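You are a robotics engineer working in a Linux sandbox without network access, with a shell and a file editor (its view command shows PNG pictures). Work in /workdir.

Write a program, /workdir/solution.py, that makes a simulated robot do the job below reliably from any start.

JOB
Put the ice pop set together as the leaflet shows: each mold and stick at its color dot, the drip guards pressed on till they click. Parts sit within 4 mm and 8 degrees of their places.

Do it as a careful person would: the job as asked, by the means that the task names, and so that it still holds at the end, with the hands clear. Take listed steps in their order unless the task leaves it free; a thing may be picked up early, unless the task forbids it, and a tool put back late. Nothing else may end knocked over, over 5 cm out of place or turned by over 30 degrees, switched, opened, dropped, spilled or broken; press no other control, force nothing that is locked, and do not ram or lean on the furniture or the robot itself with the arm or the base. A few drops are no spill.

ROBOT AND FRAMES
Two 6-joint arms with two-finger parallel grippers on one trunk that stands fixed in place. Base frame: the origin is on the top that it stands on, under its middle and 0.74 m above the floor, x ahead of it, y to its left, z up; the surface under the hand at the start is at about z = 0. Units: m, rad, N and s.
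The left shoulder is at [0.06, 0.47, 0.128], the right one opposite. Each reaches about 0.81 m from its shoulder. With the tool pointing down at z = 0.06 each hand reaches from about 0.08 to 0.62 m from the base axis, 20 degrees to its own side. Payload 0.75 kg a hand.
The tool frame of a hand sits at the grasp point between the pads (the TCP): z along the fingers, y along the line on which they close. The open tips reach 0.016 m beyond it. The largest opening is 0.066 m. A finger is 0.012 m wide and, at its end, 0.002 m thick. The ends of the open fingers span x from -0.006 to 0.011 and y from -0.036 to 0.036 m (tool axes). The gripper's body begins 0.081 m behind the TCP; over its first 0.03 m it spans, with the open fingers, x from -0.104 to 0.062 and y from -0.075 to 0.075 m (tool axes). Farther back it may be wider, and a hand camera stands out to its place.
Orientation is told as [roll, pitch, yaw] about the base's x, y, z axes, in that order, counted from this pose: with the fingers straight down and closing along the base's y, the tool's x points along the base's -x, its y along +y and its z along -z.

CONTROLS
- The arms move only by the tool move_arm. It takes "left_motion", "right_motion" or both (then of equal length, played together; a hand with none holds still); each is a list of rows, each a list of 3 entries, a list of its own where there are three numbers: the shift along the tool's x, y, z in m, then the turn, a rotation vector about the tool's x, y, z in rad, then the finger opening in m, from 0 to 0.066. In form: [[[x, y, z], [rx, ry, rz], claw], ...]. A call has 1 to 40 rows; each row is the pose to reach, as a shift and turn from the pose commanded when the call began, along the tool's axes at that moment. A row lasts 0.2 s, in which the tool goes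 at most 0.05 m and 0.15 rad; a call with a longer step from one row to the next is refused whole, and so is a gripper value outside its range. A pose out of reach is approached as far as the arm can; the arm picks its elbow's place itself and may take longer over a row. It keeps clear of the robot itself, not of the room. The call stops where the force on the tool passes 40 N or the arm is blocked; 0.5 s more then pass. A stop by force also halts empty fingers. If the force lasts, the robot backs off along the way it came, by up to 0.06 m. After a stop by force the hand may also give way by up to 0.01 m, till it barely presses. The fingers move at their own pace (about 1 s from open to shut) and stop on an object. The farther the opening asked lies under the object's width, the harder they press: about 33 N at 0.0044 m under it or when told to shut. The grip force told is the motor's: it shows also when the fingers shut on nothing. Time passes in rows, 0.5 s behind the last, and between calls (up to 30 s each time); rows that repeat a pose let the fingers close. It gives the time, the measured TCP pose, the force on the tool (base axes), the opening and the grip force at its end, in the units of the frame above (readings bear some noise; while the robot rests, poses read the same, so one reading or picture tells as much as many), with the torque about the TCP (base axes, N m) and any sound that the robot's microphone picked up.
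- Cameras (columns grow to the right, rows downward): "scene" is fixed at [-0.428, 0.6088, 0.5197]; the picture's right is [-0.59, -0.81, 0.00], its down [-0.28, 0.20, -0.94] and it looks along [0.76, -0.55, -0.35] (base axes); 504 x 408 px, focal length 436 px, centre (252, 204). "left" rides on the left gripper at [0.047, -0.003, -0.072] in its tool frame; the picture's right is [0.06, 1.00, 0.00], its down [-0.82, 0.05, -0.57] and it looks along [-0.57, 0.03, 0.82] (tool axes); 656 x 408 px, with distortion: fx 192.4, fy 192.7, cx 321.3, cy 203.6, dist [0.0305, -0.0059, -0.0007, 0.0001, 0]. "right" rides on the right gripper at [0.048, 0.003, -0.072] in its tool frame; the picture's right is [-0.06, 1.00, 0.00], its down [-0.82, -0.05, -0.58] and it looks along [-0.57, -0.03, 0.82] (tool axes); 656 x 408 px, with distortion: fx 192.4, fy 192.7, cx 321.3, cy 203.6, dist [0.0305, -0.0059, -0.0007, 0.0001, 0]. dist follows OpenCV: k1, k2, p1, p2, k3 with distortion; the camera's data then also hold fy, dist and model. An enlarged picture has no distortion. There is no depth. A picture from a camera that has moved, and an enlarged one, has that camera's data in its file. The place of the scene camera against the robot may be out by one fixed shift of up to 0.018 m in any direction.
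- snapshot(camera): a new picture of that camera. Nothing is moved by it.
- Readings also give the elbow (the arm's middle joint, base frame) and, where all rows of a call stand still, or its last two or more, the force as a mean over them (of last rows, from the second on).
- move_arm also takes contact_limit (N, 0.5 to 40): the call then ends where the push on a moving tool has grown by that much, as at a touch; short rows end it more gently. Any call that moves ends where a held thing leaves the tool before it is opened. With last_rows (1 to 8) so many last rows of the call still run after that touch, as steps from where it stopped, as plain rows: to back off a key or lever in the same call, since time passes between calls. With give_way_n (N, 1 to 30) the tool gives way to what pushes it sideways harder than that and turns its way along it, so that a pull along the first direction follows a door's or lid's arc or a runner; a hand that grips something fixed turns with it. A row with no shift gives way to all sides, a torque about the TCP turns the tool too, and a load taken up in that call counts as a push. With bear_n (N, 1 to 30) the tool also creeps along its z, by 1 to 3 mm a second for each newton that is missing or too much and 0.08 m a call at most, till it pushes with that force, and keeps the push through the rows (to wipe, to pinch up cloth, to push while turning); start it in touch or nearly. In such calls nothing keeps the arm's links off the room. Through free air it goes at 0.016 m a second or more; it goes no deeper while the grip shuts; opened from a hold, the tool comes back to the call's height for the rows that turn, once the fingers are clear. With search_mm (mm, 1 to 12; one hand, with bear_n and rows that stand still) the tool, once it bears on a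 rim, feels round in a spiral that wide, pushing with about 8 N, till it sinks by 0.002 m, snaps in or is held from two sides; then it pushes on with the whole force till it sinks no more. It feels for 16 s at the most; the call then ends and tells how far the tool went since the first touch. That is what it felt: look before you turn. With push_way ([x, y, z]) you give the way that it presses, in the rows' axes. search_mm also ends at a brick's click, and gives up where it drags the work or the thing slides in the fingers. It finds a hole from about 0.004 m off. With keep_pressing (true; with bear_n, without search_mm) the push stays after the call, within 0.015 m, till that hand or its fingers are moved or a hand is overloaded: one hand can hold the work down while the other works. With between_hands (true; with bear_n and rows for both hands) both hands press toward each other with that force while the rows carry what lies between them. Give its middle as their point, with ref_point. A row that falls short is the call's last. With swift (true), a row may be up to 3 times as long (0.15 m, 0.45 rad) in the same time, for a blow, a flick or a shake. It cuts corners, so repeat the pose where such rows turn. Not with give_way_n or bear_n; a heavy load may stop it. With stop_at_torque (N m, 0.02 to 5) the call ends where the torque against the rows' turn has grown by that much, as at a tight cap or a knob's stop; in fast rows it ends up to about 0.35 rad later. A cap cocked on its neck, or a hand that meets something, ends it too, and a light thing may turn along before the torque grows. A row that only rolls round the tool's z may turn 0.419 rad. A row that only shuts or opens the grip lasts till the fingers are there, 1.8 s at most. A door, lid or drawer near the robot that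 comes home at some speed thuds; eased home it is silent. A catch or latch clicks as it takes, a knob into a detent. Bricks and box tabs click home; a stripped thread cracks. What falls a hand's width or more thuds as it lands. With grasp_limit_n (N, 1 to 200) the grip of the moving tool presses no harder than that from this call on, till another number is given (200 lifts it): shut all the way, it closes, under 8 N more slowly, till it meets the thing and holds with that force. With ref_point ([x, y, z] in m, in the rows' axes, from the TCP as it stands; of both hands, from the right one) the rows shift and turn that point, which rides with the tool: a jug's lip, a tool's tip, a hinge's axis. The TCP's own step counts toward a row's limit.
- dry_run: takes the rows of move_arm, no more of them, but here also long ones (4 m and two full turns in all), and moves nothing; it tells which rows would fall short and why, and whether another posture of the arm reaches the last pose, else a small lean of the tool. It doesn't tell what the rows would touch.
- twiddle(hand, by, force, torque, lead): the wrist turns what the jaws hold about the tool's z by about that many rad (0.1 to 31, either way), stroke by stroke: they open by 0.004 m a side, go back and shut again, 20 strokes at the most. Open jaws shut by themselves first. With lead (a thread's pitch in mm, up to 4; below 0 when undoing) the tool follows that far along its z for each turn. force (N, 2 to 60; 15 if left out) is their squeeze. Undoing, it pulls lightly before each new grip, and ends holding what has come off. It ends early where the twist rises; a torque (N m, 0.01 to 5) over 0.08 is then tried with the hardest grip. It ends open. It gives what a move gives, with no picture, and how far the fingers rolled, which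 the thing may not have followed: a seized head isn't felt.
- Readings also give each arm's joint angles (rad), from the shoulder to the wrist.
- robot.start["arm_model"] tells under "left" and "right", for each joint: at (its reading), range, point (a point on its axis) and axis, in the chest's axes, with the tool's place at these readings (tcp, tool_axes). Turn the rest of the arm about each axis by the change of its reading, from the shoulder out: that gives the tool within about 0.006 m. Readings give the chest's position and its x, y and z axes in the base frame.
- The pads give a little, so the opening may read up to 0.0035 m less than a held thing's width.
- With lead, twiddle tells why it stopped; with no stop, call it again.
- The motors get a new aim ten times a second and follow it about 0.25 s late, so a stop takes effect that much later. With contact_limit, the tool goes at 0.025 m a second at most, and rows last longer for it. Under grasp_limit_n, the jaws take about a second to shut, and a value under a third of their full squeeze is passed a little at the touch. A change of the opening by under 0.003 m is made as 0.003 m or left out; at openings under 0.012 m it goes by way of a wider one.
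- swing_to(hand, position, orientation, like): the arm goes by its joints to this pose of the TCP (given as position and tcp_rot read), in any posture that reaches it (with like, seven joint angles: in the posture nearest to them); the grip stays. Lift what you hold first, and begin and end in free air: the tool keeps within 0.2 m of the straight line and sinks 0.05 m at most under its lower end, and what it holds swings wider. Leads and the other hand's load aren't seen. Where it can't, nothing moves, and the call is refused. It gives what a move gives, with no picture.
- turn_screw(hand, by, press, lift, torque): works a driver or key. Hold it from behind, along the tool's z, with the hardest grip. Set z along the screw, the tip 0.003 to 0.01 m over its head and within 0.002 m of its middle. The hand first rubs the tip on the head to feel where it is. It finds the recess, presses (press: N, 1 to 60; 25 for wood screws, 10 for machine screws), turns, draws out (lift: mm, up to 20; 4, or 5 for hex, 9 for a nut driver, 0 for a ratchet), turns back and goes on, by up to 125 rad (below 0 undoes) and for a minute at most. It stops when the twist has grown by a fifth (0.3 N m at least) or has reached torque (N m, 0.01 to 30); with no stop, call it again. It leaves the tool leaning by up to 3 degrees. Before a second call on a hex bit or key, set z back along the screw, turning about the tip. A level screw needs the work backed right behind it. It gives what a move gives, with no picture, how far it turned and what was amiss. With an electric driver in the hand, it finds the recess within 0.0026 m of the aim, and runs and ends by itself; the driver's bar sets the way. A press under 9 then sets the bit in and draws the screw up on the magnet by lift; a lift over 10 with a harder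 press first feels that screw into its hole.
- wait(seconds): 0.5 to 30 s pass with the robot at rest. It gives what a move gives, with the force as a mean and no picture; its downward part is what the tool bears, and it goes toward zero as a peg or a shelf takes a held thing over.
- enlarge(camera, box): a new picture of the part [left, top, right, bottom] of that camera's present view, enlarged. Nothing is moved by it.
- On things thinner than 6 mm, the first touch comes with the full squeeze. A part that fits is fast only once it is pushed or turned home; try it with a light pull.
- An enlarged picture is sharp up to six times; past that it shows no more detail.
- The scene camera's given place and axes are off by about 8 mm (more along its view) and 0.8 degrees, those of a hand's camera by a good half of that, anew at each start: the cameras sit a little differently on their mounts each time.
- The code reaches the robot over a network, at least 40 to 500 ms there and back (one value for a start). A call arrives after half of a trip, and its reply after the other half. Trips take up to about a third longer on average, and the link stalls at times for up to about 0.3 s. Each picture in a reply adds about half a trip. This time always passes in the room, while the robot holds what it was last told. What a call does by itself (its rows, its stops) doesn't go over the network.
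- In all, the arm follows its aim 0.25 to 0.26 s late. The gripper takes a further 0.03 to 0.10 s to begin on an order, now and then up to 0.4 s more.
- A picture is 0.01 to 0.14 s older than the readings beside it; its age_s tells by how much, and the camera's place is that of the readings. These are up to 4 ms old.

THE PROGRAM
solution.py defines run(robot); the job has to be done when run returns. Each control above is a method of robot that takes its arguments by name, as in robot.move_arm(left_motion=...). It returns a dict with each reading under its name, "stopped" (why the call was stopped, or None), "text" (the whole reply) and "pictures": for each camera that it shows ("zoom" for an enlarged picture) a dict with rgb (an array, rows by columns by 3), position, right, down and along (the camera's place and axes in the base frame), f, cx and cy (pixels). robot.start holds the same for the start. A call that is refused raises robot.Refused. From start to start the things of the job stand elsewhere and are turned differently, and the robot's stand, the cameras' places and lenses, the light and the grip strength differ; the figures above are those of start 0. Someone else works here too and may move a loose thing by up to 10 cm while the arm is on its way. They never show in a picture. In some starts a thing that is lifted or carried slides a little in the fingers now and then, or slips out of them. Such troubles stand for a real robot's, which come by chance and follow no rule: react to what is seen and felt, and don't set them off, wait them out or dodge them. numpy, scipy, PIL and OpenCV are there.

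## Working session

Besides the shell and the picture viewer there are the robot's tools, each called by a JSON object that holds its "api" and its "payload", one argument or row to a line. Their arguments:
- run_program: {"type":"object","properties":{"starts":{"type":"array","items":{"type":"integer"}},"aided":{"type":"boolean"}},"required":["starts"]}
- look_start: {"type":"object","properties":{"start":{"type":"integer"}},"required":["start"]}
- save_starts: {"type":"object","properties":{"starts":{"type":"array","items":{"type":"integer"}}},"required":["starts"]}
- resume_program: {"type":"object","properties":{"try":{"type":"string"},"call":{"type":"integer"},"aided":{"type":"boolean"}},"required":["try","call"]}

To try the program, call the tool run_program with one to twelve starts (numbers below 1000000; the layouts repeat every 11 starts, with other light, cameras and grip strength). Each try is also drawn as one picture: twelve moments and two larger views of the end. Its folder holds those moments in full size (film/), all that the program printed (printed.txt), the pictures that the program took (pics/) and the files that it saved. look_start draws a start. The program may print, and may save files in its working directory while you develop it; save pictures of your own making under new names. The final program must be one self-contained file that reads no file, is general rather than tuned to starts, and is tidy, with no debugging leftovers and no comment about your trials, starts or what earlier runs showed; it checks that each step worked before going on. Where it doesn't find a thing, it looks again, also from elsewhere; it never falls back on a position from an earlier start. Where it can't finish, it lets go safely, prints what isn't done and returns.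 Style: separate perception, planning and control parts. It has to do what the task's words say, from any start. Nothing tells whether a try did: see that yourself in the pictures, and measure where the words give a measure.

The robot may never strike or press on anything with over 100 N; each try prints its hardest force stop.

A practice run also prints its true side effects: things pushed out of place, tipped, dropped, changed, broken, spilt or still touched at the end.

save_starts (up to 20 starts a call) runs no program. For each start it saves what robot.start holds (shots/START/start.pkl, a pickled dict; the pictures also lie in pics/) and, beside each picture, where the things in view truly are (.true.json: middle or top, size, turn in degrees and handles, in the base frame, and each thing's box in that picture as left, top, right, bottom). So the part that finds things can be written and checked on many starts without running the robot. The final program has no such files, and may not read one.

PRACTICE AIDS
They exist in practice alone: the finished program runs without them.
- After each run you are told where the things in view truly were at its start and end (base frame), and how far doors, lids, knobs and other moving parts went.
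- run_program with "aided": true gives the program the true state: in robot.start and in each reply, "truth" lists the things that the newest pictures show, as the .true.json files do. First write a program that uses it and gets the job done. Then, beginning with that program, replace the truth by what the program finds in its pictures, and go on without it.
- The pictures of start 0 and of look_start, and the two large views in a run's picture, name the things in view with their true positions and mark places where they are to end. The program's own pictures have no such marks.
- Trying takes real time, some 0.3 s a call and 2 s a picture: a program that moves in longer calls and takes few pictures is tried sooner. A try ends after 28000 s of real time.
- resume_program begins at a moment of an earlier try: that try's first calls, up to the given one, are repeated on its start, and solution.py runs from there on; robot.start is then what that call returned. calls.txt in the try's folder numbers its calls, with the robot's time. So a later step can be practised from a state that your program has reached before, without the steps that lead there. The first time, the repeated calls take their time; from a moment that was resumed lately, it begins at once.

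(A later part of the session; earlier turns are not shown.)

```bash
cd /workdir && cat src/f_planning.py
```

```text
# ---------------------------------------------------------------------------------------------------------------------
# Planning
# ---------------------------------------------------------------------------------------------------------------------

AMPLE = 0.03  # a gap that counts as plenty
TIGHTNESS = MM * np.array([-3, 0, 0.5, 5, 15]), (7, 3, 1.2, 0.2, 0)  # gaps and their costs; below zero they eat into margins
OVER_PARTS = 0.145  # a height that clears whatever part stands on the table
APPROACH = 0.045  # the straight stretch before a grip and after a release
HOVER = 0.014  # the height over its entry from which a part goes straight down
PAD = shift(0.003, 0, 0.008)  # the middle of the pads in the tool's frame
TIPS = shift(0.0035, 0, 0.016)
PRESS_OPENING = 0.01
DRAW = 0.03  # how far a wedged mold is drawn along the table
OPEN_HAND = hand_spheres(WIDEST)
HAND_HULL = OPEN_HAND[(OPEN_HAND[:, Z] < -0.075) | (np.abs(OPEN_HAND[:, Y]) > 0.034), :3]


def lowest_point(tools, spheres):
    return (tools[..., Z, :3] @ spheres[:, :3].T - spheres[:, 3]).min(-1) + tools[..., Z, 3]


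@dataclass
class Record:
    """The postures that one arm has failed to take."""
    barred: list = field(default_factory=list)  # it was stopped short of them
    unreached: list = field(default_factory=list)  # no way led to them


class Surroundings:
    """What one arm has to keep clear of. Its hand, with what that holds, is given as spheres in the tool's frame."""

    def __init__(self, calibration, blocks, ground, record):
        self.calibration, self.ground = calibration, ground
        self.barred, self.unreached = np.reshape(record.barred, (-1, 6)), np.reshape(record.unreached, (-1, 6))
        self.blocks = FIXED_BLOCKS + list(blocks)

    def block_gaps(self, points, radii, blocks=None):
        """For each row of spheres the least gap to the table or a block, up to what counts as ample."""
        radii = np.broadcast_to(radii, points.shape[:-1]).ravel()
        flat = points.reshape(-1, 3)
        gaps = np.minimum(flat[:, Z] - radii, AMPLE) if blocks is None else np.full(len(flat), AMPLE)
        lowest = np.argsort(flat[:, Z])
        x, y, z = flat[lowest].T.copy()
        for block in blocks or self.blocks:
            centre, extent = block.pose[:3, 3], np.abs(block.pose[:3, :3]) @ block.half + radii.max(initial=0) + AMPLE
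            below = slice(np.searchsorted(z, centre[Z] + extent[Z]))
            near = lowest[below][(np.abs(x[below] - centre[X]) < extent[X]) & (np.abs(y[below] - centre[Y]) < extent[Y])]
            gaps[near] = np.minimum(gaps[near], block.distance(flat[near]) - radii[near])
        return gaps.reshape(points.shape[:-1]).min(-1)

    def clearance(self, joints, spheres):
        """The least gap of arm and hand in each of these postures."""
        gaps = [np.zeros(0)]
        for first in range(0, joints.size // 6, 500):
            batch = joints.reshape(-1, 6)[first:first + 500]
            _, upper, fore, _, _, _, tool = self.calibration.links(batch)
            arm = np.concatenate([place_points(upper, np.linspace((0, 0, 0.2), (0, 0, 0.3), 3)),
                                  place_points(fore, np.linspace((0, 0, 0), (FOREARM, 0, 0), 8))], 1)
            hand = place_points(tool, spheres[:, :3])
            body = place_points(invert(fore) @ tool, BODY_POINTS[BODY_POINTS[:, Z] > -0.14])
            body[..., X] -= np.clip(body[..., X], 0, FOREARM)
            gaps.append(np.min([self.block_gaps(hand, spheres[:, 3]), self.block_gaps(arm, 0.045),
                                self.block_gaps(place_points(tool_pose(self.calibration.side, batch), HAND_HULL), 0.0, KEEP_OUT),
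                                (self.ground.gaps(hand) - spheres[:, 3]).min(-1), 2 * (length(body).min(-1) - 0.035)], 0))
        from_barred = length(joints[..., None, :] - self.barred).min(-1, initial=np.inf)
        return np.minimum(np.concatenate(gaps).reshape(joints.shape[:-1]), 0.1 * (from_barred - 0.15))

    def postures(self, tools, gap):
        """The joint angles for those of the tool poses that the open hand can take, high over the parts."""
        joints = self.calibration.joints(tools[lowest_point(tools, OPEN_HAND) > OVER_PARTS])
        joints = joints[joint_room(joints) > 0.1]
        return joints[self.clearance(joints, OPEN_HAND) > gap]

    def drawbacks(self, way, spheres, costs):
        """Adds to the costs how awkward it is to visit these tool poses in turn; infinite where it cannot be done."""
        tools = np.stack(np.broadcast_arrays(*way), -3)
        lean = np.arccos(np.clip(-tools[..., 0, Z, Z], -1, 1))
        costs = np.where(lean < 70 * DEG, costs + 0.6 * lean, np.inf)
        able = np.isfinite(costs)
        joints = self.calibration.joints(tools[able])
        room = joint_room(joints).min(-1)
        fine = (room > 0.05) & (np.ptp(joints, axis=1).max(-1) < 1.2) & (lowest_point(tools[able][:, 0], spheres) > 0)
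        gaps = np.full(len(joints), -AMPLE)
        gaps[fine] = self.clearance(joints[fine], spheres).min(-1)
        snags = (np.abs(joints[:, :1, :3] - self.unreached[:, :3]).max(-1, initial=0) < 0.4).sum(1)
        costs[able] += snags + np.interp(gaps, *TIGHTNESS, left=np.inf) + 3 * np.maximum(0.3 - room, 0)
        return costs

    def route(self, start, goal, spheres):
        """Joint angles that lead from one posture to another and keep clear, by way of a third if need be; else None."""
        path = self.arch(start, goal, spheres, 80)
        if path is None:
            stops = high_postures(self)
            for stop in stops[np.argsort(length(stops - start) + length(stops - goal))][:60:4]:
                legs = [self.arch(start, stop, spheres, 12), self.arch(stop, goal, spheres, 12)]
                if legs[0] is not None and legs[1] is not None:
                    return np.vstack(legs)
        return path

    def arch(self, start, goal, spheres, attempts):
        """An arch of joint angles between two postures that keeps clear, and over the parts if it can; else None."""
        ends = np.array([start, goal])
        tools = self.calibration.tool(ends)
        motion = jacobian(self.calibration.side, ends) * np.array([1, 1, 1, 0.15, 0.15, 0.15])[:, None]
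        spread = np.swapaxes(motion, 1, 2) @ np.linalg.inv(motion @ np.swapaxes(motion, 1, 2) + 0.002 * np.eye(6))
        share = np.linspace(0, 1, 14 + int(np.abs(goal - start).max() / 0.06))[:, None]
        end_gaps, end_heights = self.clearance(ends, spheres) - 2 * MM, lowest_point(tools, spheres) - 0.01
        wanted = np.minimum((end_gaps + 0.05 * np.hstack([share, 1 - share])).min(1), 0.02)
        random, options = np.random.default_rng(0), []
        for attempt in range(attempts):
            rise = np.zeros((2, 6))
            rise[:, Z] = 0.04 * attempt if attempt < 8 else random.uniform(0, 0.35, 2)
            if attempt >= 8:
                rise[:, :2] = random.normal(0, 0.0014 * attempt, (2, 2))
            inner = np.clip(ends + (spread @ rise[..., None])[..., 0], JOINT_LOW + 0.03, JOINT_HIGH - 0.03)
            path = ((1 - share) ** 3 * start + 3 * share * (1 - share) ** 2 * inner[0]
                    + 3 * share ** 2 * (1 - share) * inner[1] + share ** 3 * goal)
            along, gaps = self.calibration.tool(path), self.clearance(path, spheres)
            heights = np.minimum((end_heights + 0.7 * length(along[:, None, :2, 3] - tools[:, :2, 3])).min(1), OVER_PARTS)
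            if gaps.min() > min(0, *end_gaps) and joint_room(path).min() > min(0, *joint_room(ends) - 0.05):
                options.append((max(0, *wanted - gaps) + 0.2 * max(0, *heights - lowest_point(along, spheres)), path))
            if options and min(flaw for flaw, _ in options) <= 2e-4 * max(attempt - 7, 0):
                break
        return min(options, key=lambda option: option[0])[1] if options else None


def arm_blocks(calibration, joints):
    """An arm at rest as obstacles for the other one."""
    shoulder, upper, fore, _, wrist, _, tool = calibration.links(joints)
    bend = (upper @ shift(0, 0, UPPER_ARM[Z] + 0.03))[:3, 3]
    return [Block.rod(shoulder[:3, 3], bend, 0.06), Block.rod(fore[:3, 3], wrist[:3, 3], 0.06),
            Block(tool @ shift(-0.028, 0, -0.115), (0.11, 0.1, 0.14))]


def high_postures(around):
    """Postures with the hand pointing down from over everything, spread over the arm's half of the table."""
    outward = np.sign(SHOULDER[around.calibration.side][Y])
    x, y, roll = combinations(np.arange(-0.2, 0.55, 0.075), outward * np.arange(0, 0.7, 0.075), np.arange(8) * 45 * DEG)
    return around.postures(shift(x, y, TALLEST + 0.045) @ turn(Z, roll) @ POINTING_DOWN, 0.02)


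def home_posture(around):
    """Where an arm waits out of the way of the other."""
    postures = high_postures(around)
    aside = length(around.calibration.tool(postures)[:, :2, 3] - SHOULDER[around.calibration.side][:2] - (0.2, 0))
    return postures[np.argmin(aside + 0.02 * np.abs(postures[:, 5]))]


def survey_postures(around, present, sample, views, focus):
    """The postures whose views add much to the views so far, the best first; a sample view tells what they show."""
    cells = CELLS[::5, ::5][around.ground.inward[::5, ::5] > -0.08]
    reaches = {side: length(cells[:, :2] - SHOULDER[side][:2]) for side in SIDES}
    reach = reaches[around.calibration.side]
    cells = cells[(reach > 0.11) & (reach < 0.65) & (reach <= np.min(list(reaches.values()), 0))]
    times = sum((cells_shown(view, cells) for view in views), np.zeros(len(cells)))
    worth = np.maximum(1 - 0.65 * times, 0) * (5 * CELL) ** 2
    if focus is not None:
        worth *= 1 + 10 * np.exp(-(length(cells[:, :2] - focus[:2]) / 0.15) ** 2)
    postures = high_postures(around)
    gains = cells_shown(sample, place_points(sample.camera @ invert(around.calibration.camera(postures)), cells)) @ worth
    order = np.argsort(-gains / (3 + np.abs(postures - present).max(1)))
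    return postures[order[gains[order] > 0.008]]


def viewing_postures(around, target, distances):
    """Postures all round that have a point in that part of the hand camera's picture which the fingers leave free."""
    distance, lean, heading, roll = combinations(distances, np.array([0, 20, 38, 52]) * DEG, np.arange(8) * 45 * DEG,
                                                 np.arange(12) * 30 * DEG)
    tools = (shift(*target) @ turn(Z, heading) @ turn(Y, lean) @ turn(Z, roll - heading) @ POINTING_DOWN
             @ shift(-0.03, 0, -distance))
    return around.postures(tools[(lean > 0) | (heading == 0)], 0.02)


def calibration_postures(around, stand, count):
    """The postures whose views of the stand together tell the most about the arm's errors."""
    postures = viewing_postures(around, stand[:3, 3], (0.17, 0.23, 0.29))
    slopes = around.calibration.sensitivity(postures, stand) / Sighting.NOISE[:, None]
    gains, chosen = np.swapaxes(slopes, 1, 2) @ slopes, []
    information = np.diag(np.r_[Calibration.SPREAD, 0.01, 0.01, 0.05] ** -2.0)
    for _ in range(min(count, len(postures))):
        best = np.argmax(np.linalg.slogdet(information + gains)[1])
        information, gains[best] = information + gains[best], 0
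        chosen.append(postures[best])
    return chosen


def inspection_postures(around, present, spot, views):
    """Postures with a close and free view of a spot from another side than these views, the best first."""
    postures = viewing_postures(around, spot, max(OVER_PARTS + 0.02 - spot[Z], 0.1) + np.array([0, 0.035, 0.07]))
    if not len(postures):
        return postures
    rays = around.calibration.camera(postures)[:, :3, 3] - spot
    blocked = around.block_gaps(spot + rays[:, None] * np.linspace(0.2, 1, 12)[:, None], 0.0) < 0.01
    alike = sum(unit(rays) @ unit(view.camera[:3, 3] - spot) > np.cos(30 * DEG) for view in views)
    return postures[np.argsort(0.3 * np.abs(postures - present).max(1) + 6 * length(rays) + 2 * blocked + 3 * alike)]


def grasps_of(shape):
    """For each of the two ways across a part: its width, tool poses in its frame, and their costs."""
    step, sets = STEPS[shape], []
    height, aside, setback, lean, flip = combinations(list(step.grips), step.asides, step.setbacks, list(step.leans), (0, np.pi))
    costs = np.abs(aside) + 50 * setback + [step.grips[z] + step.leans[angle] for z, angle in zip(height, lean)]
    blocks = Part(shape, WHITE, np.eye(4)).blocks()
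    for across, heading, cost in ((X, np.pi / 2, 0.0), (Y, 0.0, step.wide_cost)):
        poses = (turn(Z, heading + flip) @ shift(aside * shape.half[1 - across], 0, height) @ turn(Y, -lean * DEG)
                 @ POINTING_DOWN @ invert(PAD) @ shift(z=-setback))
        body = place_points(poses, BODY_POINTS).reshape(-1, 3)
        tips = place_points(poses @ TIPS, np.outer((-0.005, 0, 0.005), (1, 0, 0))).reshape(-1, 3)
        body_gap, tip_gap = [np.min([block.distance(points) for block in blocks], 0).reshape(len(poses), -1).min(1)
                             for points in (body, tips)]
        free = (body_gap > 0.012) & ((tip_gap < -0.0028) | (setback < 0.004))
        sets.append((2 * shape.half[across], poses[free], cost + costs[free]))
    return sets


def tips_down(height, heading, lean):
    """Poses of the tool with the lower corner of its fingertips at a height."""
    return shift(z=height + 0.0065 * np.abs(np.sin(lean))) @ turn(Z, heading) @ turn(Y, lean) @ POINTING_DOWN @ invert(TIPS)


def tight_grasps():
    """The like for a stick that lies beside something: across its blade either way, and from end to end of its handle."""
    flat, on_edge, blade = turn(Y, -np.pi / 2), turn(X, -np.pi / 2) @ turn(Z, np.pi / 2), (-0.008, -0.025, -0.042)
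    for width, way, places, heights in ((0.0114, flat, blade, (-0.003,)), (0.003, on_edge, blade, (-0.003,)),
                                        (0.0436, flat @ turn(Z, np.pi / 2), (0.0341,), (-0.0005, 0.0018))):
        place, height, flip, lean = combinations(places, heights, (0, np.pi), np.arange(-40, 41, 8) * DEG)
        yield width, shift(z=place) @ way @ tips_down(height, flip, lean), 3 + 2 * np.abs(lean) + 2 * (height > 0)


GRASPS = {shape: grasps_of(shape) for shape in STEPS}
GRASPS[STICK] += tight_grasps()


def hooks():
    """Poses of the open tool in a mold's frame with one fingertip in its mouth, and the ways in which they draw it."""
    lean, heading, sign = combinations(np.array([0, -30, 30, -38, 38, -45, 45]) * DEG, (np.pi / 2, -np.pi / 2), (-1, 1))
    beside = shift(0.0025 * np.sign(lean), sign * (WIDEST / 2 + 0.003), MOLD.half[Z])
    poses = turn(Z, heading) @ beside @ turn(Y, lean) @ POINTING_DOWN @ shift(z=0.008) @ invert(TIPS)
    return poses, shift(y=sign * DRAW)


def centred(grasp, planned):
    """A grasp as the closing fingers leave it: what it differs from the planned one stays only along the pads."""
    return planned @ PAD @ from_twist(to_twist(invert(planned @ PAD) @ grasp @ PAD) * (1, 0, 1, 0, 1, 0)) @ invert(PAD)


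def opening_for(width):
    return min(width + 0.012, WIDEST)


def least_opening(width):
    """What the opening reads at the least while the fingers, whose pads give a little, hold this width."""
    return 0.7 * (width - 0.002)


def lookout(shape, depth, tool):
    """The tool's pose from which the camera shows both the held part and where it is to go."""
    aside, above = STEPS[shape].lookout
    return shift(z=depth + above) @ tool @ shift(-aside)


@dataclass
class Place:
    """Where a part can be let go: on a base at a slot or, without a base, on the table."""
    offset: np.ndarray
    base: Part = None
    depth: float = 0.0
    drop: float = 0.0

    @property
    def pose(self):
        return self.offset if self.base is None else self.base.pose @ self.offset


@dataclass
class Transfer:
    """A part's way toward a slot in one hand: straight there, or to a rest on the table."""
    part: Part
    slot: int
    side: str
    width: float
    grasp: np.ndarray
    rest: Place
    cost: float
    attempts: int = 0

    @property
    def tries(self):
        upright, steep = STEPS[self.part.shape].tries
        return upright if self.grasp[Z, Z] < -0.75 else steep


class Planner:
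    """Chooses arms, grips and places."""
    EASY, FAIR = 3.0, 7.0  # the costs up to which no detour, and no further detour, is sought
    DETOUR = 1.0  # the cost of a rest on the table

    def __init__(self, scene, calibrations, records):
        self.scene, self.calibrations, self.records, self.homes = scene, calibrations, records, {}
        self.random, self.troubles = np.random.default_rng(0), 0  # the troubles since the job last got on

    def surroundings(self, side, *without, besides=(), other_joints=None):
        other = SIDES[1 - SIDES.index(side)]
        other_arm = arm_blocks(self.calibrations[other], self.homes[other] if other_joints is None else other_joints)
        blocks = [*self.scene.blocks(*without), *besides, *other_arm]
        return Surroundings(self.calibrations[side], blocks, self.scene.ground, self.records[side])

    def whim(self, costs):
        """Varies the costs after troubles, so that the same thing is not tried over and over."""
        return costs + self.random.uniform(0, 0.3 * min(self.troubles, 4), np.shape(costs))

    def seats(self, shape, slot):
        step, base = STEPS[shape], self.scene.seated(STEPS[shape].base, slot)
        return [Place(seat_on_base(shape, slot) @ shift(z=drop) @ turn(Z, flip), base, step.depth - drop, drop)
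                for drop in step.drops for flip in (0, np.pi) if base]

    def rests(self, shape, near, way, count=8, spacing=0.06):
        axis, angle = way
        return [Place(shift(*spot) @ turn(Z, heading * DEG) @ shape.resting(turn(axis, angle * DEG)))
                for spot in self.scene.free_spots(near, count, spacing) for heading in range(0, 360 if angle % 180 else 180, 30)]

    def pick_costs(self, side, part, poses, width, grasps, costs, besides=()):
        """The costs of gripping a part in each of the poses (rows) with each of the grasps (columns)."""
        tools = poses[:, None] @ grasps
        way = [tools, tools @ shift(z=-APPROACH), shift(z=STEPS[part.shape].lift) @ tools]
        return self.surroundings(side, part, besides=besides).drawbacks(way, hand_spheres(opening_for(width)), costs)

    def can_grip(self, part, besides=()):
        """Whether a part can be gripped where it lies, with these further blocks in the way."""
        return any(np.isfinite(self.pick_costs(side, part, part.pose[None], *grasps, besides)).any()
                   for side in SIDES for grasps in GRASPS[part.shape])

    def put_costs(self, side, part, places, width, grasps, costs):
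        """The costs of setting a part down in each of the places (rows) with each of the grasps (columns)."""
        tools = np.array([place.pose for place in places])[:, None] @ grasps
        depths, drops = np.array([[(place.depth, place.drop)] for place in places]).transpose(2, 0, 1)
        way = [tools, tools @ shift(z=-APPROACH), shift(z=depths + HOVER) @ tools, lookout(part.shape, depths, tools)]
        return self.surroundings(side, part).drawbacks(way, hand_spheres(opening_for(width)), costs + 40 * (drops - drops.min()))

    def legs(self, part, slot):
        """For each arm and way across the part: the grasps with their costs where it lies and at its seat."""
        for side, (width, grasps, costs) in itertools.product(SIDES, GRASPS[part.shape]):
            yield (side, width, grasps, self.pick_costs(side, part, part.pose[None], width, grasps, self.whim(costs))[0],
                   self.put_costs(side, part, self.seats(part.shape, slot), width, grasps, costs).min(0))

    def direct(self, part, slot):
        options = []
        for side, width, grasps, pick, put in self.legs(part, slot):
            best = np.argmin(pick + put)
            options.append(Transfer(part, slot, side, width, grasps[best], None, pick[best] + put[best]))
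        return min(options, key=lambda option: option.cost)

    def detour(self, part, slot):
        """The first half of the best way by a rest on the table."""
        legs, options = list(self.legs(part, slot)), []
        for way in STEPS[part.shape].rests:
            rests = self.rests(part.shape, (part.pose[:3, 3] + self.scene.seat(part.shape, slot)[:3, 3]) / 2, way)
            if not rests or any(option.cost < self.FAIR for option in options):
                break
            poses = np.array([rest.pose for rest in rests])
            onward = np.inf
            for side, width, grasps, _, put in legs:
                best = np.argsort(put)[:16]
                onward = np.minimum(onward, self.pick_costs(side, part, poses, width, grasps[best], put[best]).min(1))
            for side, width, grasps, pick, _ in legs:
                best = np.argsort(pick)[:40]
                costs = self.put_costs(side, part, rests, width, grasps[best], pick[best] + self.DETOUR + onward[:, None])
                row, column = np.unravel_index(np.argmin(costs), costs.shape)
                options.append(Transfer(part, slot, side, width, grasps[best[column]], rests[row], costs[row, column]))
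        return options

    def long_detour(self, part, slot):
        """The first leg of the best way by up to three rests, which lie spread out so that some have room round them."""
        legs, own_costs = list(self.legs(part, slot)), [costs for _ in SIDES for *_, costs in GRASPS[part.shape]]
        rests = [rest for way in STEPS[part.shape].rests
                 for rest in self.rests(part.shape, self.scene.stand.pose[:3, 3], way, 12, 0.11)]
        if not rests:
            return []
        visits = [self.put_costs(side, part, rests, width, grasps, 0.0) for side, width, grasps, *_ in legs]
        from_grasp, options = [put for *_, put in legs], []
        for _ in range(3):
            from_rest = self.DETOUR + np.min([(visit + costs).min(1) for visit, costs in zip(visits, from_grasp)], 0)[:, None]
            from_grasp = [np.minimum(costs, own + (visit + from_rest).min(0))
                          for visit, costs, own in zip(visits, from_grasp, own_costs)]
        for (side, width, grasps, pick, _), visit in zip(legs, visits):
            costs = pick + visit + from_rest
            row, column = np.unravel_index(np.argmin(costs), costs.shape)
            options.append(Transfer(part, slot, side, width, grasps[column], rests[row], costs[row, column]))
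        return options

    def next_transfer(self, shape):
        """What to move next, if anything: first the parts that could not be gripped once the seats are filled."""
        seats = self.scene.open_seats(shape)
        loose = [part for part in self.scene.parts if part.shape is shape and not part.fixed and self.can_grip(part)]
        filled = [block for seat in seats.values() for block in Part(shape, WHITE, seat).blocks()]
        for parts in ([part for part in loose if not self.can_grip(part, filled)], loose):
            transfer = self.best_transfer([[(part, slot) for part in parts if part.colour == self.scene.colour(shape, slot)]
                                           for slot in seats])
            if transfer:
                return transfer
        return None

    def best_transfer(self, tasks):
        """Given the choice of parts for each slot: the most awkward of the easy transfers, as it would only get harder;
        failing that the best of all, or None.
        """
        options = [min((self.direct(*task) for task in choices), key=lambda option: option.cost)
                   for choices in tasks if choices]
        if any(option.cost < self.EASY for option in options):
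            return max((option for option in options if option.cost < self.EASY), key=lambda option: option.cost)
        for task in itertools.chain(*tasks):
            options += self.detour(*task)
            if min(option.cost for option in options) < self.FAIR:
                break
        else:
            for task in itertools.chain(*tasks):
                options += self.long_detour(*task)
                if np.isfinite(min(option.cost for option in options)):
                    break
        return min((option for option in options if np.isfinite(option.cost)), key=lambda option: option.cost, default=None)

    def place_for(self, transfer, seat_allowed):
        """The best place for a held part, as it sits in the hand: its seat, the planned rest or any other; or None."""
        part = transfer.part
        choices = [self.seats(part.shape, transfer.slot)] if seat_allowed and transfer.rest is None else []
        choices += [[transfer.rest]] if transfer.rest else []
        choices = itertools.chain(choices, (self.rests(part.shape, self.scene.stand.pose[:3, 3], way)
                                            for way in STEPS[part.shape].rests))
        for places in filter(None, choices):
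            costs = self.put_costs(transfer.side, part, places, transfer.width, transfer.grasp[None], 0.0)[:, 0]
            if np.isfinite(costs.min()):
                return places[np.argmin(costs)]
        return None

    def draw_out(self, mold):
        """For a mold that cannot be gripped where it lies: an arm, a hook and the way to draw it out; else None."""
        if abs(mold.pose[Z, Z]) > 0.4 or self.can_grip(mold):
            return None
        poses, draws = hooks()
        tools = mold.pose @ poses
        drawn = place_points(tools @ draws @ draws @ invert(tools) @ mold.pose, MOLD.filling)
        options = []
        for side in SIDES:
            around = self.surroundings(side, mold)
            free = (around.block_gaps(drawn, 0.0, around.blocks) > -0.003) & (np.abs(tools[:, Z, Y]) < 0.2)
            costs = around.drawbacks([tools, tools @ shift(z=-APPROACH)], OPEN_HAND, self.whim(np.where(free, 0, np.inf)))
            costs = around.drawbacks([tools @ draws, tools @ draws @ shift(z=-APPROACH)], hand_spheres(PRESS_OPENING), costs)
            options.append((costs.min(), side, poses[np.argmin(costs)], draws[np.argmin(costs)]))
        cost, *plan = min(options, key=lambda option: option[0])
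        return plan if np.isfinite(cost) else None

    def press(self, guard, handy):
        """An arm and a pose of its tool in the guard's frame with the fingertips on the guard's floor, or None."""
        heading, lean = combinations(np.arange(4) * np.pi / 2, np.array([0, -12, 12, -24, 24]) * DEG)
        poses = tips_down(TRAY_FLOOR, heading, lean)
        way = [guard.pose @ poses, shift(z=APPROACH) @ guard.pose @ poses]
        costs = np.array([self.surroundings(side, guard).drawbacks(way, hand_spheres(PRESS_OPENING),
                                                                   self.whim(np.abs(lean) + 0.4 * (side != handy)))
                          for side in SIDES])
        side, best = np.unravel_index(np.argmin(costs), costs.shape)
        return (SIDES[side], poses[best]) if np.isfinite(costs.min()) else None
```

```bash
cd /workdir && cat src/j_job.py
```

```text
# ---------------------------------------------------------------------------------------------------------------------
# The job
# ---------------------------------------------------------------------------------------------------------------------


class Scout:
    """Takes the cameras round to map the table, to calibrate the arms and to find the parts."""

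    def __init__(self, arms):
        self.arms, self.scene, self.planner = arms, arms.scene, arms.planner
        self.views = []  # those since something last moved
        self.map_views, self.samples, self.mapping, self.focus, self.lost = [], {}, True, None, {}

    def look(self, arm, box=NEAR_BOX):
        view = arm.look(box)
        self.views.append(view)
        if self.mapping:
            self.map_views.append(view)
        if box == WIDE_BOX:
            self.samples[arm.side] = view
        return view

    def chart(self, finger_margin=1.5 * MM):
        """Draws the map anew, with the colours and the cameras' places as they are now known."""
        for arm in self.arms:
            arm.calibration.palette = Palette([view for view in self.map_views if view.calibration is arm.calibration])
        for view in self.map_views:
            view.update(finger_margin)
        self.scene.ground = Ground(self.map_views, self.scene.first_seen)

    def choose_homes(self):
        for arm in self.arms:
            self.planner.homes[arm.side] = home_posture(Surroundings(arm.calibration, [], self.scene.ground, arm.record))

    def map_table(self):
        for arm in self.arms:
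            self.look(arm, WIDE_BOX)
        self.chart(5 * MM)
        self.choose_homes()
        for _ in self.survey(list(self.views)):
            self.chart(5 * MM)

    def by_nearness(self, point):
        return sorted(self.arms, key=lambda arm: (self.arms.holds(arm), length(SHOULDER[arm.side] - point)))

    def survey(self, views):
        """Adds wide views to these till they cover the table; yields after each."""
        for arm in self.arms if self.focus is None else self.by_nearness(self.focus):
            for _ in range(12):
                around = self.planner.surroundings(arm.side)
                if not self.arms.go_to_any(arm, survey_postures(around, arm.joints(), self.samples[arm.side], views, self.focus)):
                    break
                views.append(self.look(arm, WIDE_BOX))
                yield

    def calibrate(self):
        """Calibrates both arms on views of the stand, and reads its dots."""
        stand, sightings = self.scene.stand, []
        self.scene.first_seen = [Part(STAND, WHITE, stand.pose)]
        self.chart(5 * MM)
        for arm in self.by_nearness(self.views[-1].camera[:3, 3]):
            postures = calibration_postures(self.planner.surroundings(arm.side), stand.pose, 7)
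            while postures:
                postures.sort(key=lambda posture: -np.abs(posture - arm.joints()).max())
                if not self.arms.go_to_any(arm, postures.pop()[None]):
                    continue
                view = self.look(arm)
                view.update(5 * MM)
                fit = sight_stand(view, stand.pose)
                if fit.quality < 0.8:
                    fit = max(fit, seek_stand(view, CELLS[length(CELLS - stand.pose[:3, 3]) < 0.1]), key=lambda fit: fit.quality)
                if fit.quality > 0.68:
                    sightings.append(Sighting(view, fit))
                    pose = calibrate([each.calibration for each in self.arms], sightings)
                    stand.pose = stand.pose if pose is None else pose
            if sum(sighting.view.calibration is arm.calibration and sighting.misfit < 6 for sighting in sightings) < 4:
                arm.calibration.adopt(np.zeros(18))
                self.lose(stand)
                raise Trouble("the views of the stand do not agree")
        self.scene.first_seen = [Part(STAND, WHITE, stand.pose)]
        self.chart()
        self.choose_homes()
        self.scene.dots = read_dots(stand.pose, [sighting.view for sighting in sightings])

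    def close_views(self, spot, count):
        """So many close views of a spot from different sides, recent ones as far as there are any."""
        views = []
        for view in self.views[::-1]:
            ray = view.camera[:3, 3] - spot
            shown = view.locate(spot + rounded_outline(0.035, 0.035, 0.035, 0, 2))[2].all() and length(ray) < 0.3
            if shown and all(unit(ray) @ unit(other.camera[:3, 3] - spot) < np.cos(22 * DEG) for other in views):
                views.append(view)
        for arm in self.by_nearness(spot):
            while len(views) < count:
                if not self.arms.go_to_any(arm, inspection_postures(self.planner.surroundings(arm.side), arm.joints(), spot, views)):
                    break
                views.append(self.look(arm))
        return views[:max(count, 3)]

    def examine(self, shape, colour, spot, last_resort):
        """The pose of such a part at a spot, if close views show one; as a last resort it may be partly hidden."""
        finder = fit = None
        for count, least in ((2, 1.6), (3, 1.53), (4, 1.33 if last_resort else 1.43)):
            views = self.close_views(spot, count)
            if finder is None or views != finder.views:
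                finder = Finder(shape, colour, views, self.scene.parts)
                spots = finder.spots(self.scene.supports(shape, spot, 0.08))
                if not spots:
                    break
                spot = spots[0]
                fit = finder.identify(self.scene.supports(shape), spot, [fit.pose] if fit else [])
            if fit.score < 1.15 or fit.agreement < 0.35:
                break
            if fit.score > least and fit.quality > 0.6 and fit.support > 60 and not finder.clashes(fit.pose[None])[0]:
                return fit.pose
        return None

    def find_stand(self):
        """Looks for the stand in the views so far, then from close by, then in a new survey."""
        def seek(spot, views):
            outline = spot + rounded_outline(0.1, 0.1, 0.1, 0)
            views = sorted(views, key=lambda view: length(view.camera[:3, 3] - spot) - view.locate(outline)[2].mean())
            return max((seek_stand(view, self.scene.supports(STAND, spot, 0.1)) for view in views[:2]),
                       key=lambda fit: fit.quality, default=Fit(None))

        if not self.views:
            list(self.survey([]))
        doubtful = []
        for spot in Finder(STAND, WHITE, self.views).spots(self.scene.supports(STAND))[:10]:
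            fit = seek(spot, self.views)
            if fit.quality > 0.72 and fit.support > 150:
                return self.scene.add(Part(STAND, WHITE, fit.pose))
            doubtful.append((fit.quality * min(fit.support / 150, 1), spot))
        for _, spot in sorted(doubtful, key=lambda entry: -entry[0])[:4]:
            fit = seek(spot, self.close_views(spot, 2))
            if fit.quality > 0.66 and fit.support > 150:
                return self.scene.add(Part(STAND, WHITE, fit.pose))
        self.views = []
        raise Trouble("the stand is nowhere to be seen")

    def find(self, shape, colour, rounds=2):
        """Looks for a part where it was lost, in the recent views and then, round after round, all over the table."""
        if (shape, colour) in self.lost and self.take_in(shape, colour, self.lost.pop((shape, colour))):
            return True
        for round_ in range(rounds + 1):
            if round_:
                self.views = []
            tried = []
            for _ in self.survey([]) if round_ else [None] * bool(self.views):
                for spot in Finder(shape, colour, self.views, self.scene.parts).spots(self.scene.supports(shape))[:3]:
                    if all(length(spot - other) > 0.02 for other in tried):
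                        tried.append(spot)
                        if self.take_in(shape, colour, spot, last_resort=round_ == 2):
                            return True
        return False

    def take_in(self, shape, colour, spot, last_resort=False):
        pose = self.examine(shape, colour, spot, last_resort)
        if pose is not None:
            self.scene.add(Part(shape, colour, pose))
            self.scene.first_seen.append(Part(shape, colour, pose))
        return pose is not None

    def take_stock(self, shapes, rounds):
        """Finds the missing parts of these shapes."""
        missing = [(shape, colour) for shape in shapes for colour in self.scene.missing(shape)]
        if any([self.find(shape, colour, rounds) for shape, colour in missing]):
            self.scene.ground = Ground(self.map_views, self.scene.first_seen)

    def lose(self, part):
        """Forgets a part that is not where it was thought to be, and all views that may show it there."""
        self.scene.forget(part)
        self.views, self.focus = [], part.pose[:3, 3]
        self.lost[part.shape, part.colour] = self.focus

    def track(self, part, view, held):
        """Tells whether a part is there in a view, and refines its pose if enough of it shows."""
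        fit = refit(part, view, [other for other in self.scene.others(part) if other.shape is not STAND] + list(held))
        settled = part.shape is GUARD and part.slot in self.scene.clicked
        there = fit.quality > max(0.45 if settled else 0.55, 0.85 - 0.5 * fit.filled)
        if there and (fit.support > 42 or not part.fixed):
            self.scene.move(part, fit.pose)
        return there

    def confirm(self, part, view, held=()):
        """Refines the pose of a part, and first of the stand if that bears it; if the part is not there, that is trouble."""
        suspect = part if part.slot is None or self.track(self.scene.stand, view, held) else self.scene.stand
        if not self.track(part, view, held):
            self.lose(suspect)
            raise Trouble(f"the {describe(suspect.shape, suspect.colour)} is not where it was")


class Worker:
    """Picks parts up, sets them down and presses guards home."""

    def __init__(self, arms, scout):
        self.arms, self.scout, self.scene, self.planner = arms, scout, arms.scene, arms.planner

    def pick(self, transfer):
        arm, part = self.arms.by_side[transfer.side], transfer.part
        planned = part.pose
        self.arms.go(arm, arm.calibration.joints(planned @ transfer.grasp @ shift(z=-APPROACH)), opening_for(transfer.width))
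        self.scout.confirm(part, arm.look())
        cost = self.planner.pick_costs(arm.side, part, part.pose[None], transfer.width, transfer.grasp[None], 0.0)
        if not sits(part.pose, planned, 5 * MM, 7 * DEG) or np.isinf(cost).all():
            return
        self.scout.views, self.scout.mapping = [], False
        try:
            self.reach_in(arm, part.pose @ transfer.grasp)
            if not least_opening(transfer.width) < arm.read("opening") < transfer.width + 0.003:
                raise Trouble(f"the fingers missed the {describe(part.shape, part.colour)}")
        except Trouble:
            self.let_go(arm, opening_for(transfer.width))
            self.scout.lose(part)
            raise
        self.scene.forget(part)
        self.arms.carried, transfer.grasp = transfer, centred(invert(part.pose) @ arm.tool(), transfer.grasp)
        arm.glide(shift(z=STEPS[part.shape].lift) @ arm.tool(), step=0.005)
        self.check_hold()

    def draw_out(self, mold, side, hook, draw):
        """Hooks a finger into the mouth of a lying mold and draws it sideways along the table."""
        arm, planned = self.arms.by_side[side], mold.pose
        self.arms.go(arm, arm.calibration.joints(planned @ hook @ shift(z=-APPROACH)))
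        self.scout.confirm(mold, arm.look())
        if not sits(mold.pose, planned, 5 * MM, 7 * DEG):
            return
        self.scout.mapping = False
        try:
            self.reach_in(arm, mold.pose @ hook)
            arm.glide(arm.tool() @ draw, step=0.004, free=False)
        finally:
            self.scout.lose(mold)
            self.let_go(arm, PRESS_OPENING)

    @staticmethod
    def reach_in(arm, tool):
        """Takes the tool along its fingers to a pose and shuts them."""
        for gap in (0.03, 0.008, 0.0):
            arm.glide(tool @ shift(z=-gap), free=gap > 0)
        arm.grip(0)

    def let_go(self, arm, opening):
        arm.grip(opening)
        arm.glide(arm.tool() @ shift(z=-APPROACH), onward=False)

    def check_hold(self):
        """Notices if the held part has slipped out."""
        transfer = self.arms.carried
        arm = self.arms.by_side[transfer.side]
        if arm.read("opening") < least_opening(transfer.width):
            self.arms.carried, self.scout.views, self.scout.focus = None, [], arm.tool()[:3, 3]
            raise Trouble(f"the {describe(transfer.part.shape, transfer.part.colour)} slipped out")

    def measure_hold(self, arm, lowered=False):
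        """Finds how the part sits in the hand, which has to succeed if it is bound for its seat; returns the view."""
        self.check_hold()
        transfer, view = self.arms.carried, arm.look()
        part, tool = transfer.part, arm.calibration.tool(view.joints)
        part.pose = tool @ invert(transfer.grasp)
        fit = fit_in_hand(view, part, tool @ PAD, self.scene.parts if lowered else self.scene.others(self.scene.stand), lowered)
        if fit.quality > 0.5:
            part.pose, transfer.grasp = fit.pose, invert(fit.pose) @ tool
        elif transfer.rest is None:
            raise Trouble(f"the {describe(part.shape, part.colour)} does not show well in the hand")
        return view

    def check_place(self, place, view, part):
        if place.base:
            return self.scout.confirm(place.base, view, [part])
        ring = place.pose[:3, 3] * (1, 1, 0) + np.vstack([rounded_outline(r, r, r, 0) for r in (0.02, 0.04)])
        if (labels_at(view, unexplained(view, [part]), ring) >= RED).sum() > 2:
            self.scene.ground.bare[length(CELLS - place.pose[:3, 3]) < 0.08] = 0
            self.arms.carried.rest = None
            raise Trouble("the place on the table is taken")

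    def unload(self):
        """Brings the held part to its place; if that keeps failing, to a rest on the table."""
        transfer = self.arms.carried
        transfer.attempts += 1
        surplus = transfer.attempts - transfer.tries
        place = self.planner.place_for(transfer, seat_allowed=surplus <= 0)
        if place is None or surplus > 3:
            self.give_up_part()
        else:
            self.put(place)

    def line_up(self, arm, place, planned):
        """Brings the held part just over a place; tells whether that went with the hand about as planned."""
        transfer = self.arms.carried
        part, foot = transfer.part, shift(z=-transfer.part.shape.half[Z])
        for attempt in itertools.count():
            tool, miss = place.pose @ transfer.grasp, (invert(place.pose) @ part.pose @ foot)[:2, 3]
            if not sits(tool, planned, 8 * MM, 6 * DEG):
                return False
            if attempt and (place.base is None or length(miss / STEPS[part.shape].leeway) < 1):
                return True
            if attempt == 3:
                raise Trouble(f"the {describe(part.shape, part.colour)} is not in line")
            arm.line_up(shift(z=place.depth) @ tool, (invert(transfer.grasp) @ foot)[:3, 3])
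            view = self.measure_hold(arm)
            if place.base:
                self.scout.confirm(place.base, view, [part])

    def put(self, place):
        transfer = self.arms.carried
        arm, part, planned = self.arms.by_side[transfer.side], transfer.part, place.pose @ transfer.grasp
        self.arms.go(arm, arm.calibration.joints(lookout(part.shape, place.depth, planned)))
        self.check_place(place, self.measure_hold(arm), part)
        self.scout.views = []
        try:
            if not self.line_up(arm, place, planned):
                return
            arm.lower(place.pose @ transfer.grasp, place.depth)
            self.measure_hold(arm, lowered=True)
            if place.base and not sits(part.pose, place.pose, min(place.depth / 2, 6 * MM), 7 * DEG):
                raise Trouble(f"the {describe(part.shape, part.colour)} does not sit right")
            self.arms.carried = None
        finally:
            rise = planned[Z, 3] + place.depth + HOVER - arm.tool()[Z, 3]
            if self.arms.carried and rise > 0:
                arm.glide(shift(z=rise) @ arm.tool(), step=0.005)
        part.pose = shift(z=place.pose[Z, 3] - place.drop - part.pose[Z, 3]) @ part.pose
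        self.scene.add(part)
        self.scene.clicked -= {transfer.slot} if part.shape is GUARD and place.base else set()
        self.let_go(arm, opening_for(transfer.width))
        self.scout.confirm(part, arm.look())

    def press(self, slot, handy):
        guard = self.scene.seated(GUARD, slot)
        plan = self.planner.press(guard, handy)
        if plan is None:
            raise Trouble("no hand can press the guard")
        arm, touch = self.arms.by_side[plan[0]], plan[1]
        self.arms.go(arm, arm.calibration.joints(shift(z=APPROACH) @ guard.pose @ touch), PRESS_OPENING)
        self.scout.confirm(guard, arm.look())
        try:
            for gap in (0.014, 0.004, -0.0005):
                arm.glide(shift(z=gap) @ guard.pose @ touch, free=gap > 0)
            if not arm.press(PRESS_FORCE):
                raise Trouble("the guard did not click")
            self.scene.clicked.add(slot)
        finally:
            arm.glide(shift(z=APPROACH) @ guard.pose @ touch, onward=False)

    def give_up_part(self):
        """Lowers what is held onto the nearest bare place and lets go of it."""
        transfer = self.arms.carried
        arm = self.arms.by_side[transfer.side]
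        tool, load = arm.tool(), Part(transfer.part.shape, WHITE, invert(transfer.grasp)).spheres()
        height = lowest_point(tool, np.vstack([load, hand_spheres(transfer.width)]))
        for spot in self.scene.free_spots(tool[:3, 3], 8):
            low = shift(*(spot[:2] - tool[:2, 3]), -height) @ tool
            if joint_room(arm.calibration.joints(shift(z=np.array([0, 0.05])) @ low)).min() > 0.05:
                self.arms.go(arm, arm.calibration.joints(shift(z=0.05) @ low))
                arm.glide(low, free=False)
                self.arms.carried, self.scout.views, self.scout.focus = None, [], spot
                self.scout.lost[transfer.part.shape, transfer.part.colour] = spot
                return self.let_go(arm, opening_for(transfer.width))
        raise Trouble("there is no place to set the part down")


PRESS_FORCE = 35.0


def describe(shape, colour):
    return f"{COLOUR_NAMES[colour]} {shape.name}" if colour in COLOUR_NAMES else shape.name


class Job:
    """Goes through the leaflet's steps, always on from what is known to be done."""
    MOST_MOVES, MOST_TROUBLES = 140, 18

    def __init__(self, robot):
        self.arms = Arms(robot)
        self.scene, self.planner = self.arms.scene, self.arms.planner
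        self.scout = Scout(self.arms)
        self.worker = Worker(self.arms, self.scout)
        self.mapped, self.checked, self.handy = False, False, SIDES[0]
        self.presses, self.draws, self.dead_ends, self.most_done = [0] * 4, 0, 0, 0

    def unfinished(self, shape):
        return [slot for slot in range(4) if not self.scene.seated(shape, slot)]

    def advance(self):
        """Does the next thing; tells whether there is any point in going on."""
        scene = self.scene
        if not self.mapped:
            self.scout.map_table()
            self.mapped = True
        if scene.stand is None:
            self.scout.find_stand()
        if not scene.dots:
            self.scout.calibrate()
        if self.scout.mapping:
            self.scout.take_stock((MOLD, STICK, GUARD), rounds=0)
        if self.arms.carried:
            self.scout.take_stock(list(STEPS)[:list(STEPS).index(self.arms.carried.part.shape)], rounds=0)
            self.worker.unload()
            return True
        for slot in range(4):
            if scene.seated(GUARD, slot) and slot not in scene.clicked and self.presses[slot] < 3:
                self.presses[slot] += 1
                self.worker.press(slot, self.handy)
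                return True
        for shape in STEPS:
            if self.unfinished(shape):
                self.checked = False
                return self.fetch(shape)
        self.checked, checked = True, self.checked
        if not checked:
            self.check_set()
        return not checked

    def fetch(self, shape):
        """Picks up the next part of a shape; tells whether there is any point in going on."""
        self.scout.take_stock([shape], rounds=2)
        if not self.unfinished(shape) or shape is MOLD and self.free_a_mold():
            return True
        transfer = self.planner.next_transfer(shape)
        if transfer is None:
            self.dead_ends += 1
            for part in [part for part in self.scene.parts if part.shape is shape and not part.fixed]:
                self.scout.lose(part)
            for arm in self.arms:
                arm.record.unreached.clear()
            return self.dead_ends < 4
        self.handy = transfer.side
        self.worker.pick(transfer)
        return True

    def free_a_mold(self):
        """Draws out a mold that lies where it cannot be gripped; tells whether there was one."""
        for part in self.scene.parts:
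            plan = part.shape is MOLD and self.draws < 4 and self.planner.draw_out(part)
            if plan:
                self.draws += 1
                self.worker.draw_out(part, *plan)
                return True
        return False

    def check_set(self):
        """Looks the finished set over: a stick stands in its place only as long as all that bears it does."""
        for stick in [self.scene.seated(STICK, slot) for slot in (1, 2, 0, 3)]:
            for view in self.scout.close_views(stick.pose[:3, 3] + (0, 0, 0.03), 1)[:1]:
                self.scout.confirm(stick, view)

    def assemble(self):
        for _ in range(self.MOST_MOVES):
            done = sum(part.fixed for part in self.scene.parts) + len(self.scene.clicked)
            if done > self.most_done:
                self.most_done, self.planner.troubles = done, 0
            try:
                if self.arms.carried:
                    self.arms.by_side[self.arms.carried.side].grip(0)
                    self.worker.check_hold()
                if self.planner.troubles >= self.MOST_TROUBLES or not self.advance():
                    break
            except Trouble as trouble:
                print(f"Trouble: {trouble}.")
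                self.planner.troubles += 1

    def withdraw(self):
        """Sets down what is still held and takes both hands clear."""
        steps = [self.worker.give_up_part] if self.arms.carried else []
        for step in steps + [lambda arm=arm: self.arms.park(arm) for arm in self.arms if self.planner.homes]:
            try:
                step()
            except Trouble as trouble:
                print(f"Trouble: {trouble}.")

    def shortfalls(self):
        if self.scene.stand is None or not self.scene.dots:
            return ["the stand was not found"]
        names = [COLOUR_NAMES[colour] for colour in self.scene.dots]
        return ([f"no {shape.name} sits at the {names[slot]} dot" for shape in STEPS for slot in self.unfinished(shape)]
                + [f"no click was heard at the {names[slot]} dot" for slot in range(4) if slot not in self.scene.clicked])


def run(robot):
    job = Job(robot)
    job.assemble()
    job.withdraw()
    shortfalls = job.shortfalls()
    print(f"Not done: {'; '.join(shortfalls)}." if shortfalls else "The ice pop set is put together.")
```

```bash
cd /workdir/dev && cat t115.py; echo -----; cat state.py; echo -----; cat x_drop.py; echo ----; cat all.sh; ls -t | head -20
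```

```text
import rl,pickle,realdrops as D,drops,numpy as np,sys,cv2
from sol import *
P={}
for run,s,c in (('031',109,454),('031',110,468),('030',14,402)):
    R=rl.Run('%s_start%d'%(run,s)); n=[n for n in R.notes if n['kind']=='identify' and n['call']<=c and n['part'][0]=='stick'][-1]
    P[s]=(n['pose'],n['part'][1],[p for p in n['known'] if p[0]=='stand'][0][2])
D.poses=lambda:P
if __name__=='__main__':
  for s in P:
    job,part,d=D.case(s); A=job.planner.surroundings('right',part); print(s,np.round(d*1e3),job.planner.can_grip(part))
    for w,g,c in GRASPS[STICK]:
        T=part.pose@g; ok=T[:,2,2]<-.35; T=T[ok]; sp=hand_spheres(opening_for(w))
        if not len(T): continue
        pts=place_points(T,sp[:,:3]); b=A.block_gaps(pts,sp[:,3]); t=(A.ground.gaps(pts)-sp[:,3]).min(-1); room=joint_room(A.calibration.joints(T))
        k=np.argmax(np.minimum(b,t)-(room<.05)); k2=np.argmax(np.where((b>-.002)&(room>.05),t,-1))
        print('  w%.0f best blocks %.1f tall %.1f room %.2f | with free blocks: n %d tall %.1f'%(w*1e3,b[k]*1e3,t[k]*1e3,room[k],((b>-.002)&(room>.05)).sum(),t[k2]*1e3))
-----
"""state.py RUN call...: replays a real run with the code it ran and stores the job's state right after those calls were digested; load(run,call) rebuilds it with the present code"""
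import sys,pickle,numpy as np,io,contextlib,types,cv2
import replay,rl
def pack(job,M):
    sc=job.scene; P=lambda p:(p.shape.name,p.colour,p.pose,p.slot); g=dict(vars(sc.ground)); g['boards']=[(b.pose,b.half,b.radius) for b in g['boards']]; t=job.arms.carried
    V=lambda v:dict(side=v.calibration.side,joints=v.joints,opening=v.opening,rgb=cv2.imencode('.png',v.rgb)[1],f=v.focal,c=v.centre)
    return dict(parts=list(map(P,sc.parts)),first=list(map(P,sc.first_seen)),ground=g,dots=sc.dots,homes=job.planner.homes,readings={k:v for k,v in job.arms.by_side['left'].link.readings.items() if k!='pictures'},
        cal={a.side:(a.calibration.mount,a.calibration.errors,a.calibration.palette.table,a.calibration.palette.white) for a in job.arms},
        carried=t and (P(t.part),t.slot,t.side,t.width,t.grasp),views=list(map(V,job.scout.views)),map_views=list(map(V,job.scout.map_views)),samples={k:V(v) for k,v in job.scout.samples.items()})
def load(run,call):
    import sol as S
    d=pickle.load(open(f'out/state_{run}_{call}.pkl','rb')); L=rl.load(run); rob=types.SimpleNamespace(start=L[0][2]); job=S.Job(rob); sc=job.scene
    P=lambda p:S.Part({x.name:x for x in (S.STAND,S.MOLD,S.GUARD,S.STICK)}[p[0]],*p[1:])
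    sc.parts,sc.first_seen,sc.dots=list(map(P,d['parts'])),list(map(P,d['first'])),d['dots']; sc.ground=S.Ground.__new__(S.Ground); vars(sc.ground).update(d['ground']); sc.ground.boards=[S.Block(*b) for b in d['ground']['boards']]
    job.planner.homes.update(d['homes']); job.arms.by_side['left'].link.readings=d['readings']
    for a in job.arms: m,e,t,w=d['cal'][a.side]; a.calibration.adopt(e); a.calibration.palette.table,a.calibration.palette.white=t,w
    if d['carried']: p,*r=d['carried']; job.arms.carried=S.Transfer(P(p),*r,None,0)
    V=lambda v:S.View(dict(rgb=cv2.imdecode(v['rgb'],1),f=v['f'],cx=v['c'][0]+.5,cy=v['c'][1]+.5),job.arms.by_side[v['side']].calibration,v['joints'],v['opening'])
    job.scout.views,job.scout.map_views,job.scout.samples=list(map(V,d['views'])),list(map(V,d['map_views'])),{k:V(v) for k,v in d['samples'].items()}
    return job
if __name__=='__main__':
    run=sys.argv[1]; calls=sorted(map(int,sys.argv[2:])); M=replay.module(run); box=[]
    class R(replay.Replay):
        def __getattr__(s,name):
            f=replay.Replay.__getattr__(s,name)
            def call(**k):
                if s.i in calls: pickle.dump(pack(box[0],M),open(f'out/state_{run}_{s.i}.pkl','wb')); print('saved',s.i,file=sys.stderr)
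                return f(**k)
            return call
    rob=R(run,calls[-1]); box.append(M.Job(rob))
    try:
        with contextlib.redirect_stdout(io.StringIO()): box[0].assemble(); box[0].withdraw(); rob.i=len(rob.L)
    except replay.End: pass
-----
def _install_drops(robot):
    rng=np.random.default_rng(int(abs(robot.start['left_position'][0])*1e4+abs(robot.start['right_position'][1])*1e7+robot.start['pictures']['scene']['rgb'].sum()))
    todo={sh:int(rng.integers(1,5)) for sh,p in ((MOLD,DROP_P[0]),(GUARD,DROP_P[1]),(STICK,DROP_P[2])) if rng.random()<p}; count={}; box=[]
    old_init,old_call,old_move=Arms.__init__,Link.call,Arms.move
    def init(s,r): old_init(s,r); box.append(s)
    def move(s,arm,joints,opening=WIDEST):
        t=s.carried
        if s.holds(arm) and not hasattr(t,'counted'):
            t.counted=True; sh=t.part.shape; count[sh]=count.get(sh,0)+1; s.drop_now=count[sh]==todo.get(sh)
        try: return old_move(s,arm,joints,opening)
        finally: s.drop_now=False
    def call(s,name,**k):
        if name=='move_arm' and box and getattr(box[0],'drop_now',False):
            key=list(k)[0]; rows=k[key]; t=box[0].carried; box[0].drop_now=False; n=max(2,int((len(rows)-3)*rng.uniform(.1,.6)))
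            old_call(s,name,**{key:rows[:n]}); r=dict(old_call(s,name,**{key:[[[0,0,0],[0,0,0],min(.066,t.width+.014)]]}))
            print('Trouble: INJECTED drop of %s row %d/%d at %s'%(describe(t.part.shape,t.part.colour),n,len(rows),np.round(r[t.side+'_position'],3)))
            r['stopped']='the held thing left the tool'; return r
        return old_call(s,name,**k)
    Arms.__init__,Link.call,Arms.move=init,call,move
DROP_P=(.4,.6,1.)
_run1=run
def run(robot):
    _install_drops(robot); _run1(robot)
----
#!/bin/bash
# all.sh tag "options" starts...
export OMP_NUM_THREADS=1 OPENBLAS_NUM_THREADS=1; tag=$1; opt=$2; shift; shift; mkdir -p out
printf '%s\n' "$@" | xargs -P 2 -I{} sh -c "timeout 1500 python sim.py {} $opt > out/$tag{}.txt 2>&1"
for n in "$@"; do echo "== $n"; grep -E "Trouble|RESULT|Not done|Error|SLIPS|MOVED" out/$tag$n.txt | sed 's/np.float64//g' | cut -c1-200 | uniq -c | tail -8; done
t117.py
t116.py
t115.py
sol.py
out
t114.py
realdrops2.py
t113.pkl
t113.py
t112.py
t111.pkl
t111.py
t110.py
t102.py
t101.py
realdrops.py
t100.py
sim.py
x_drop.py
all.sh
```

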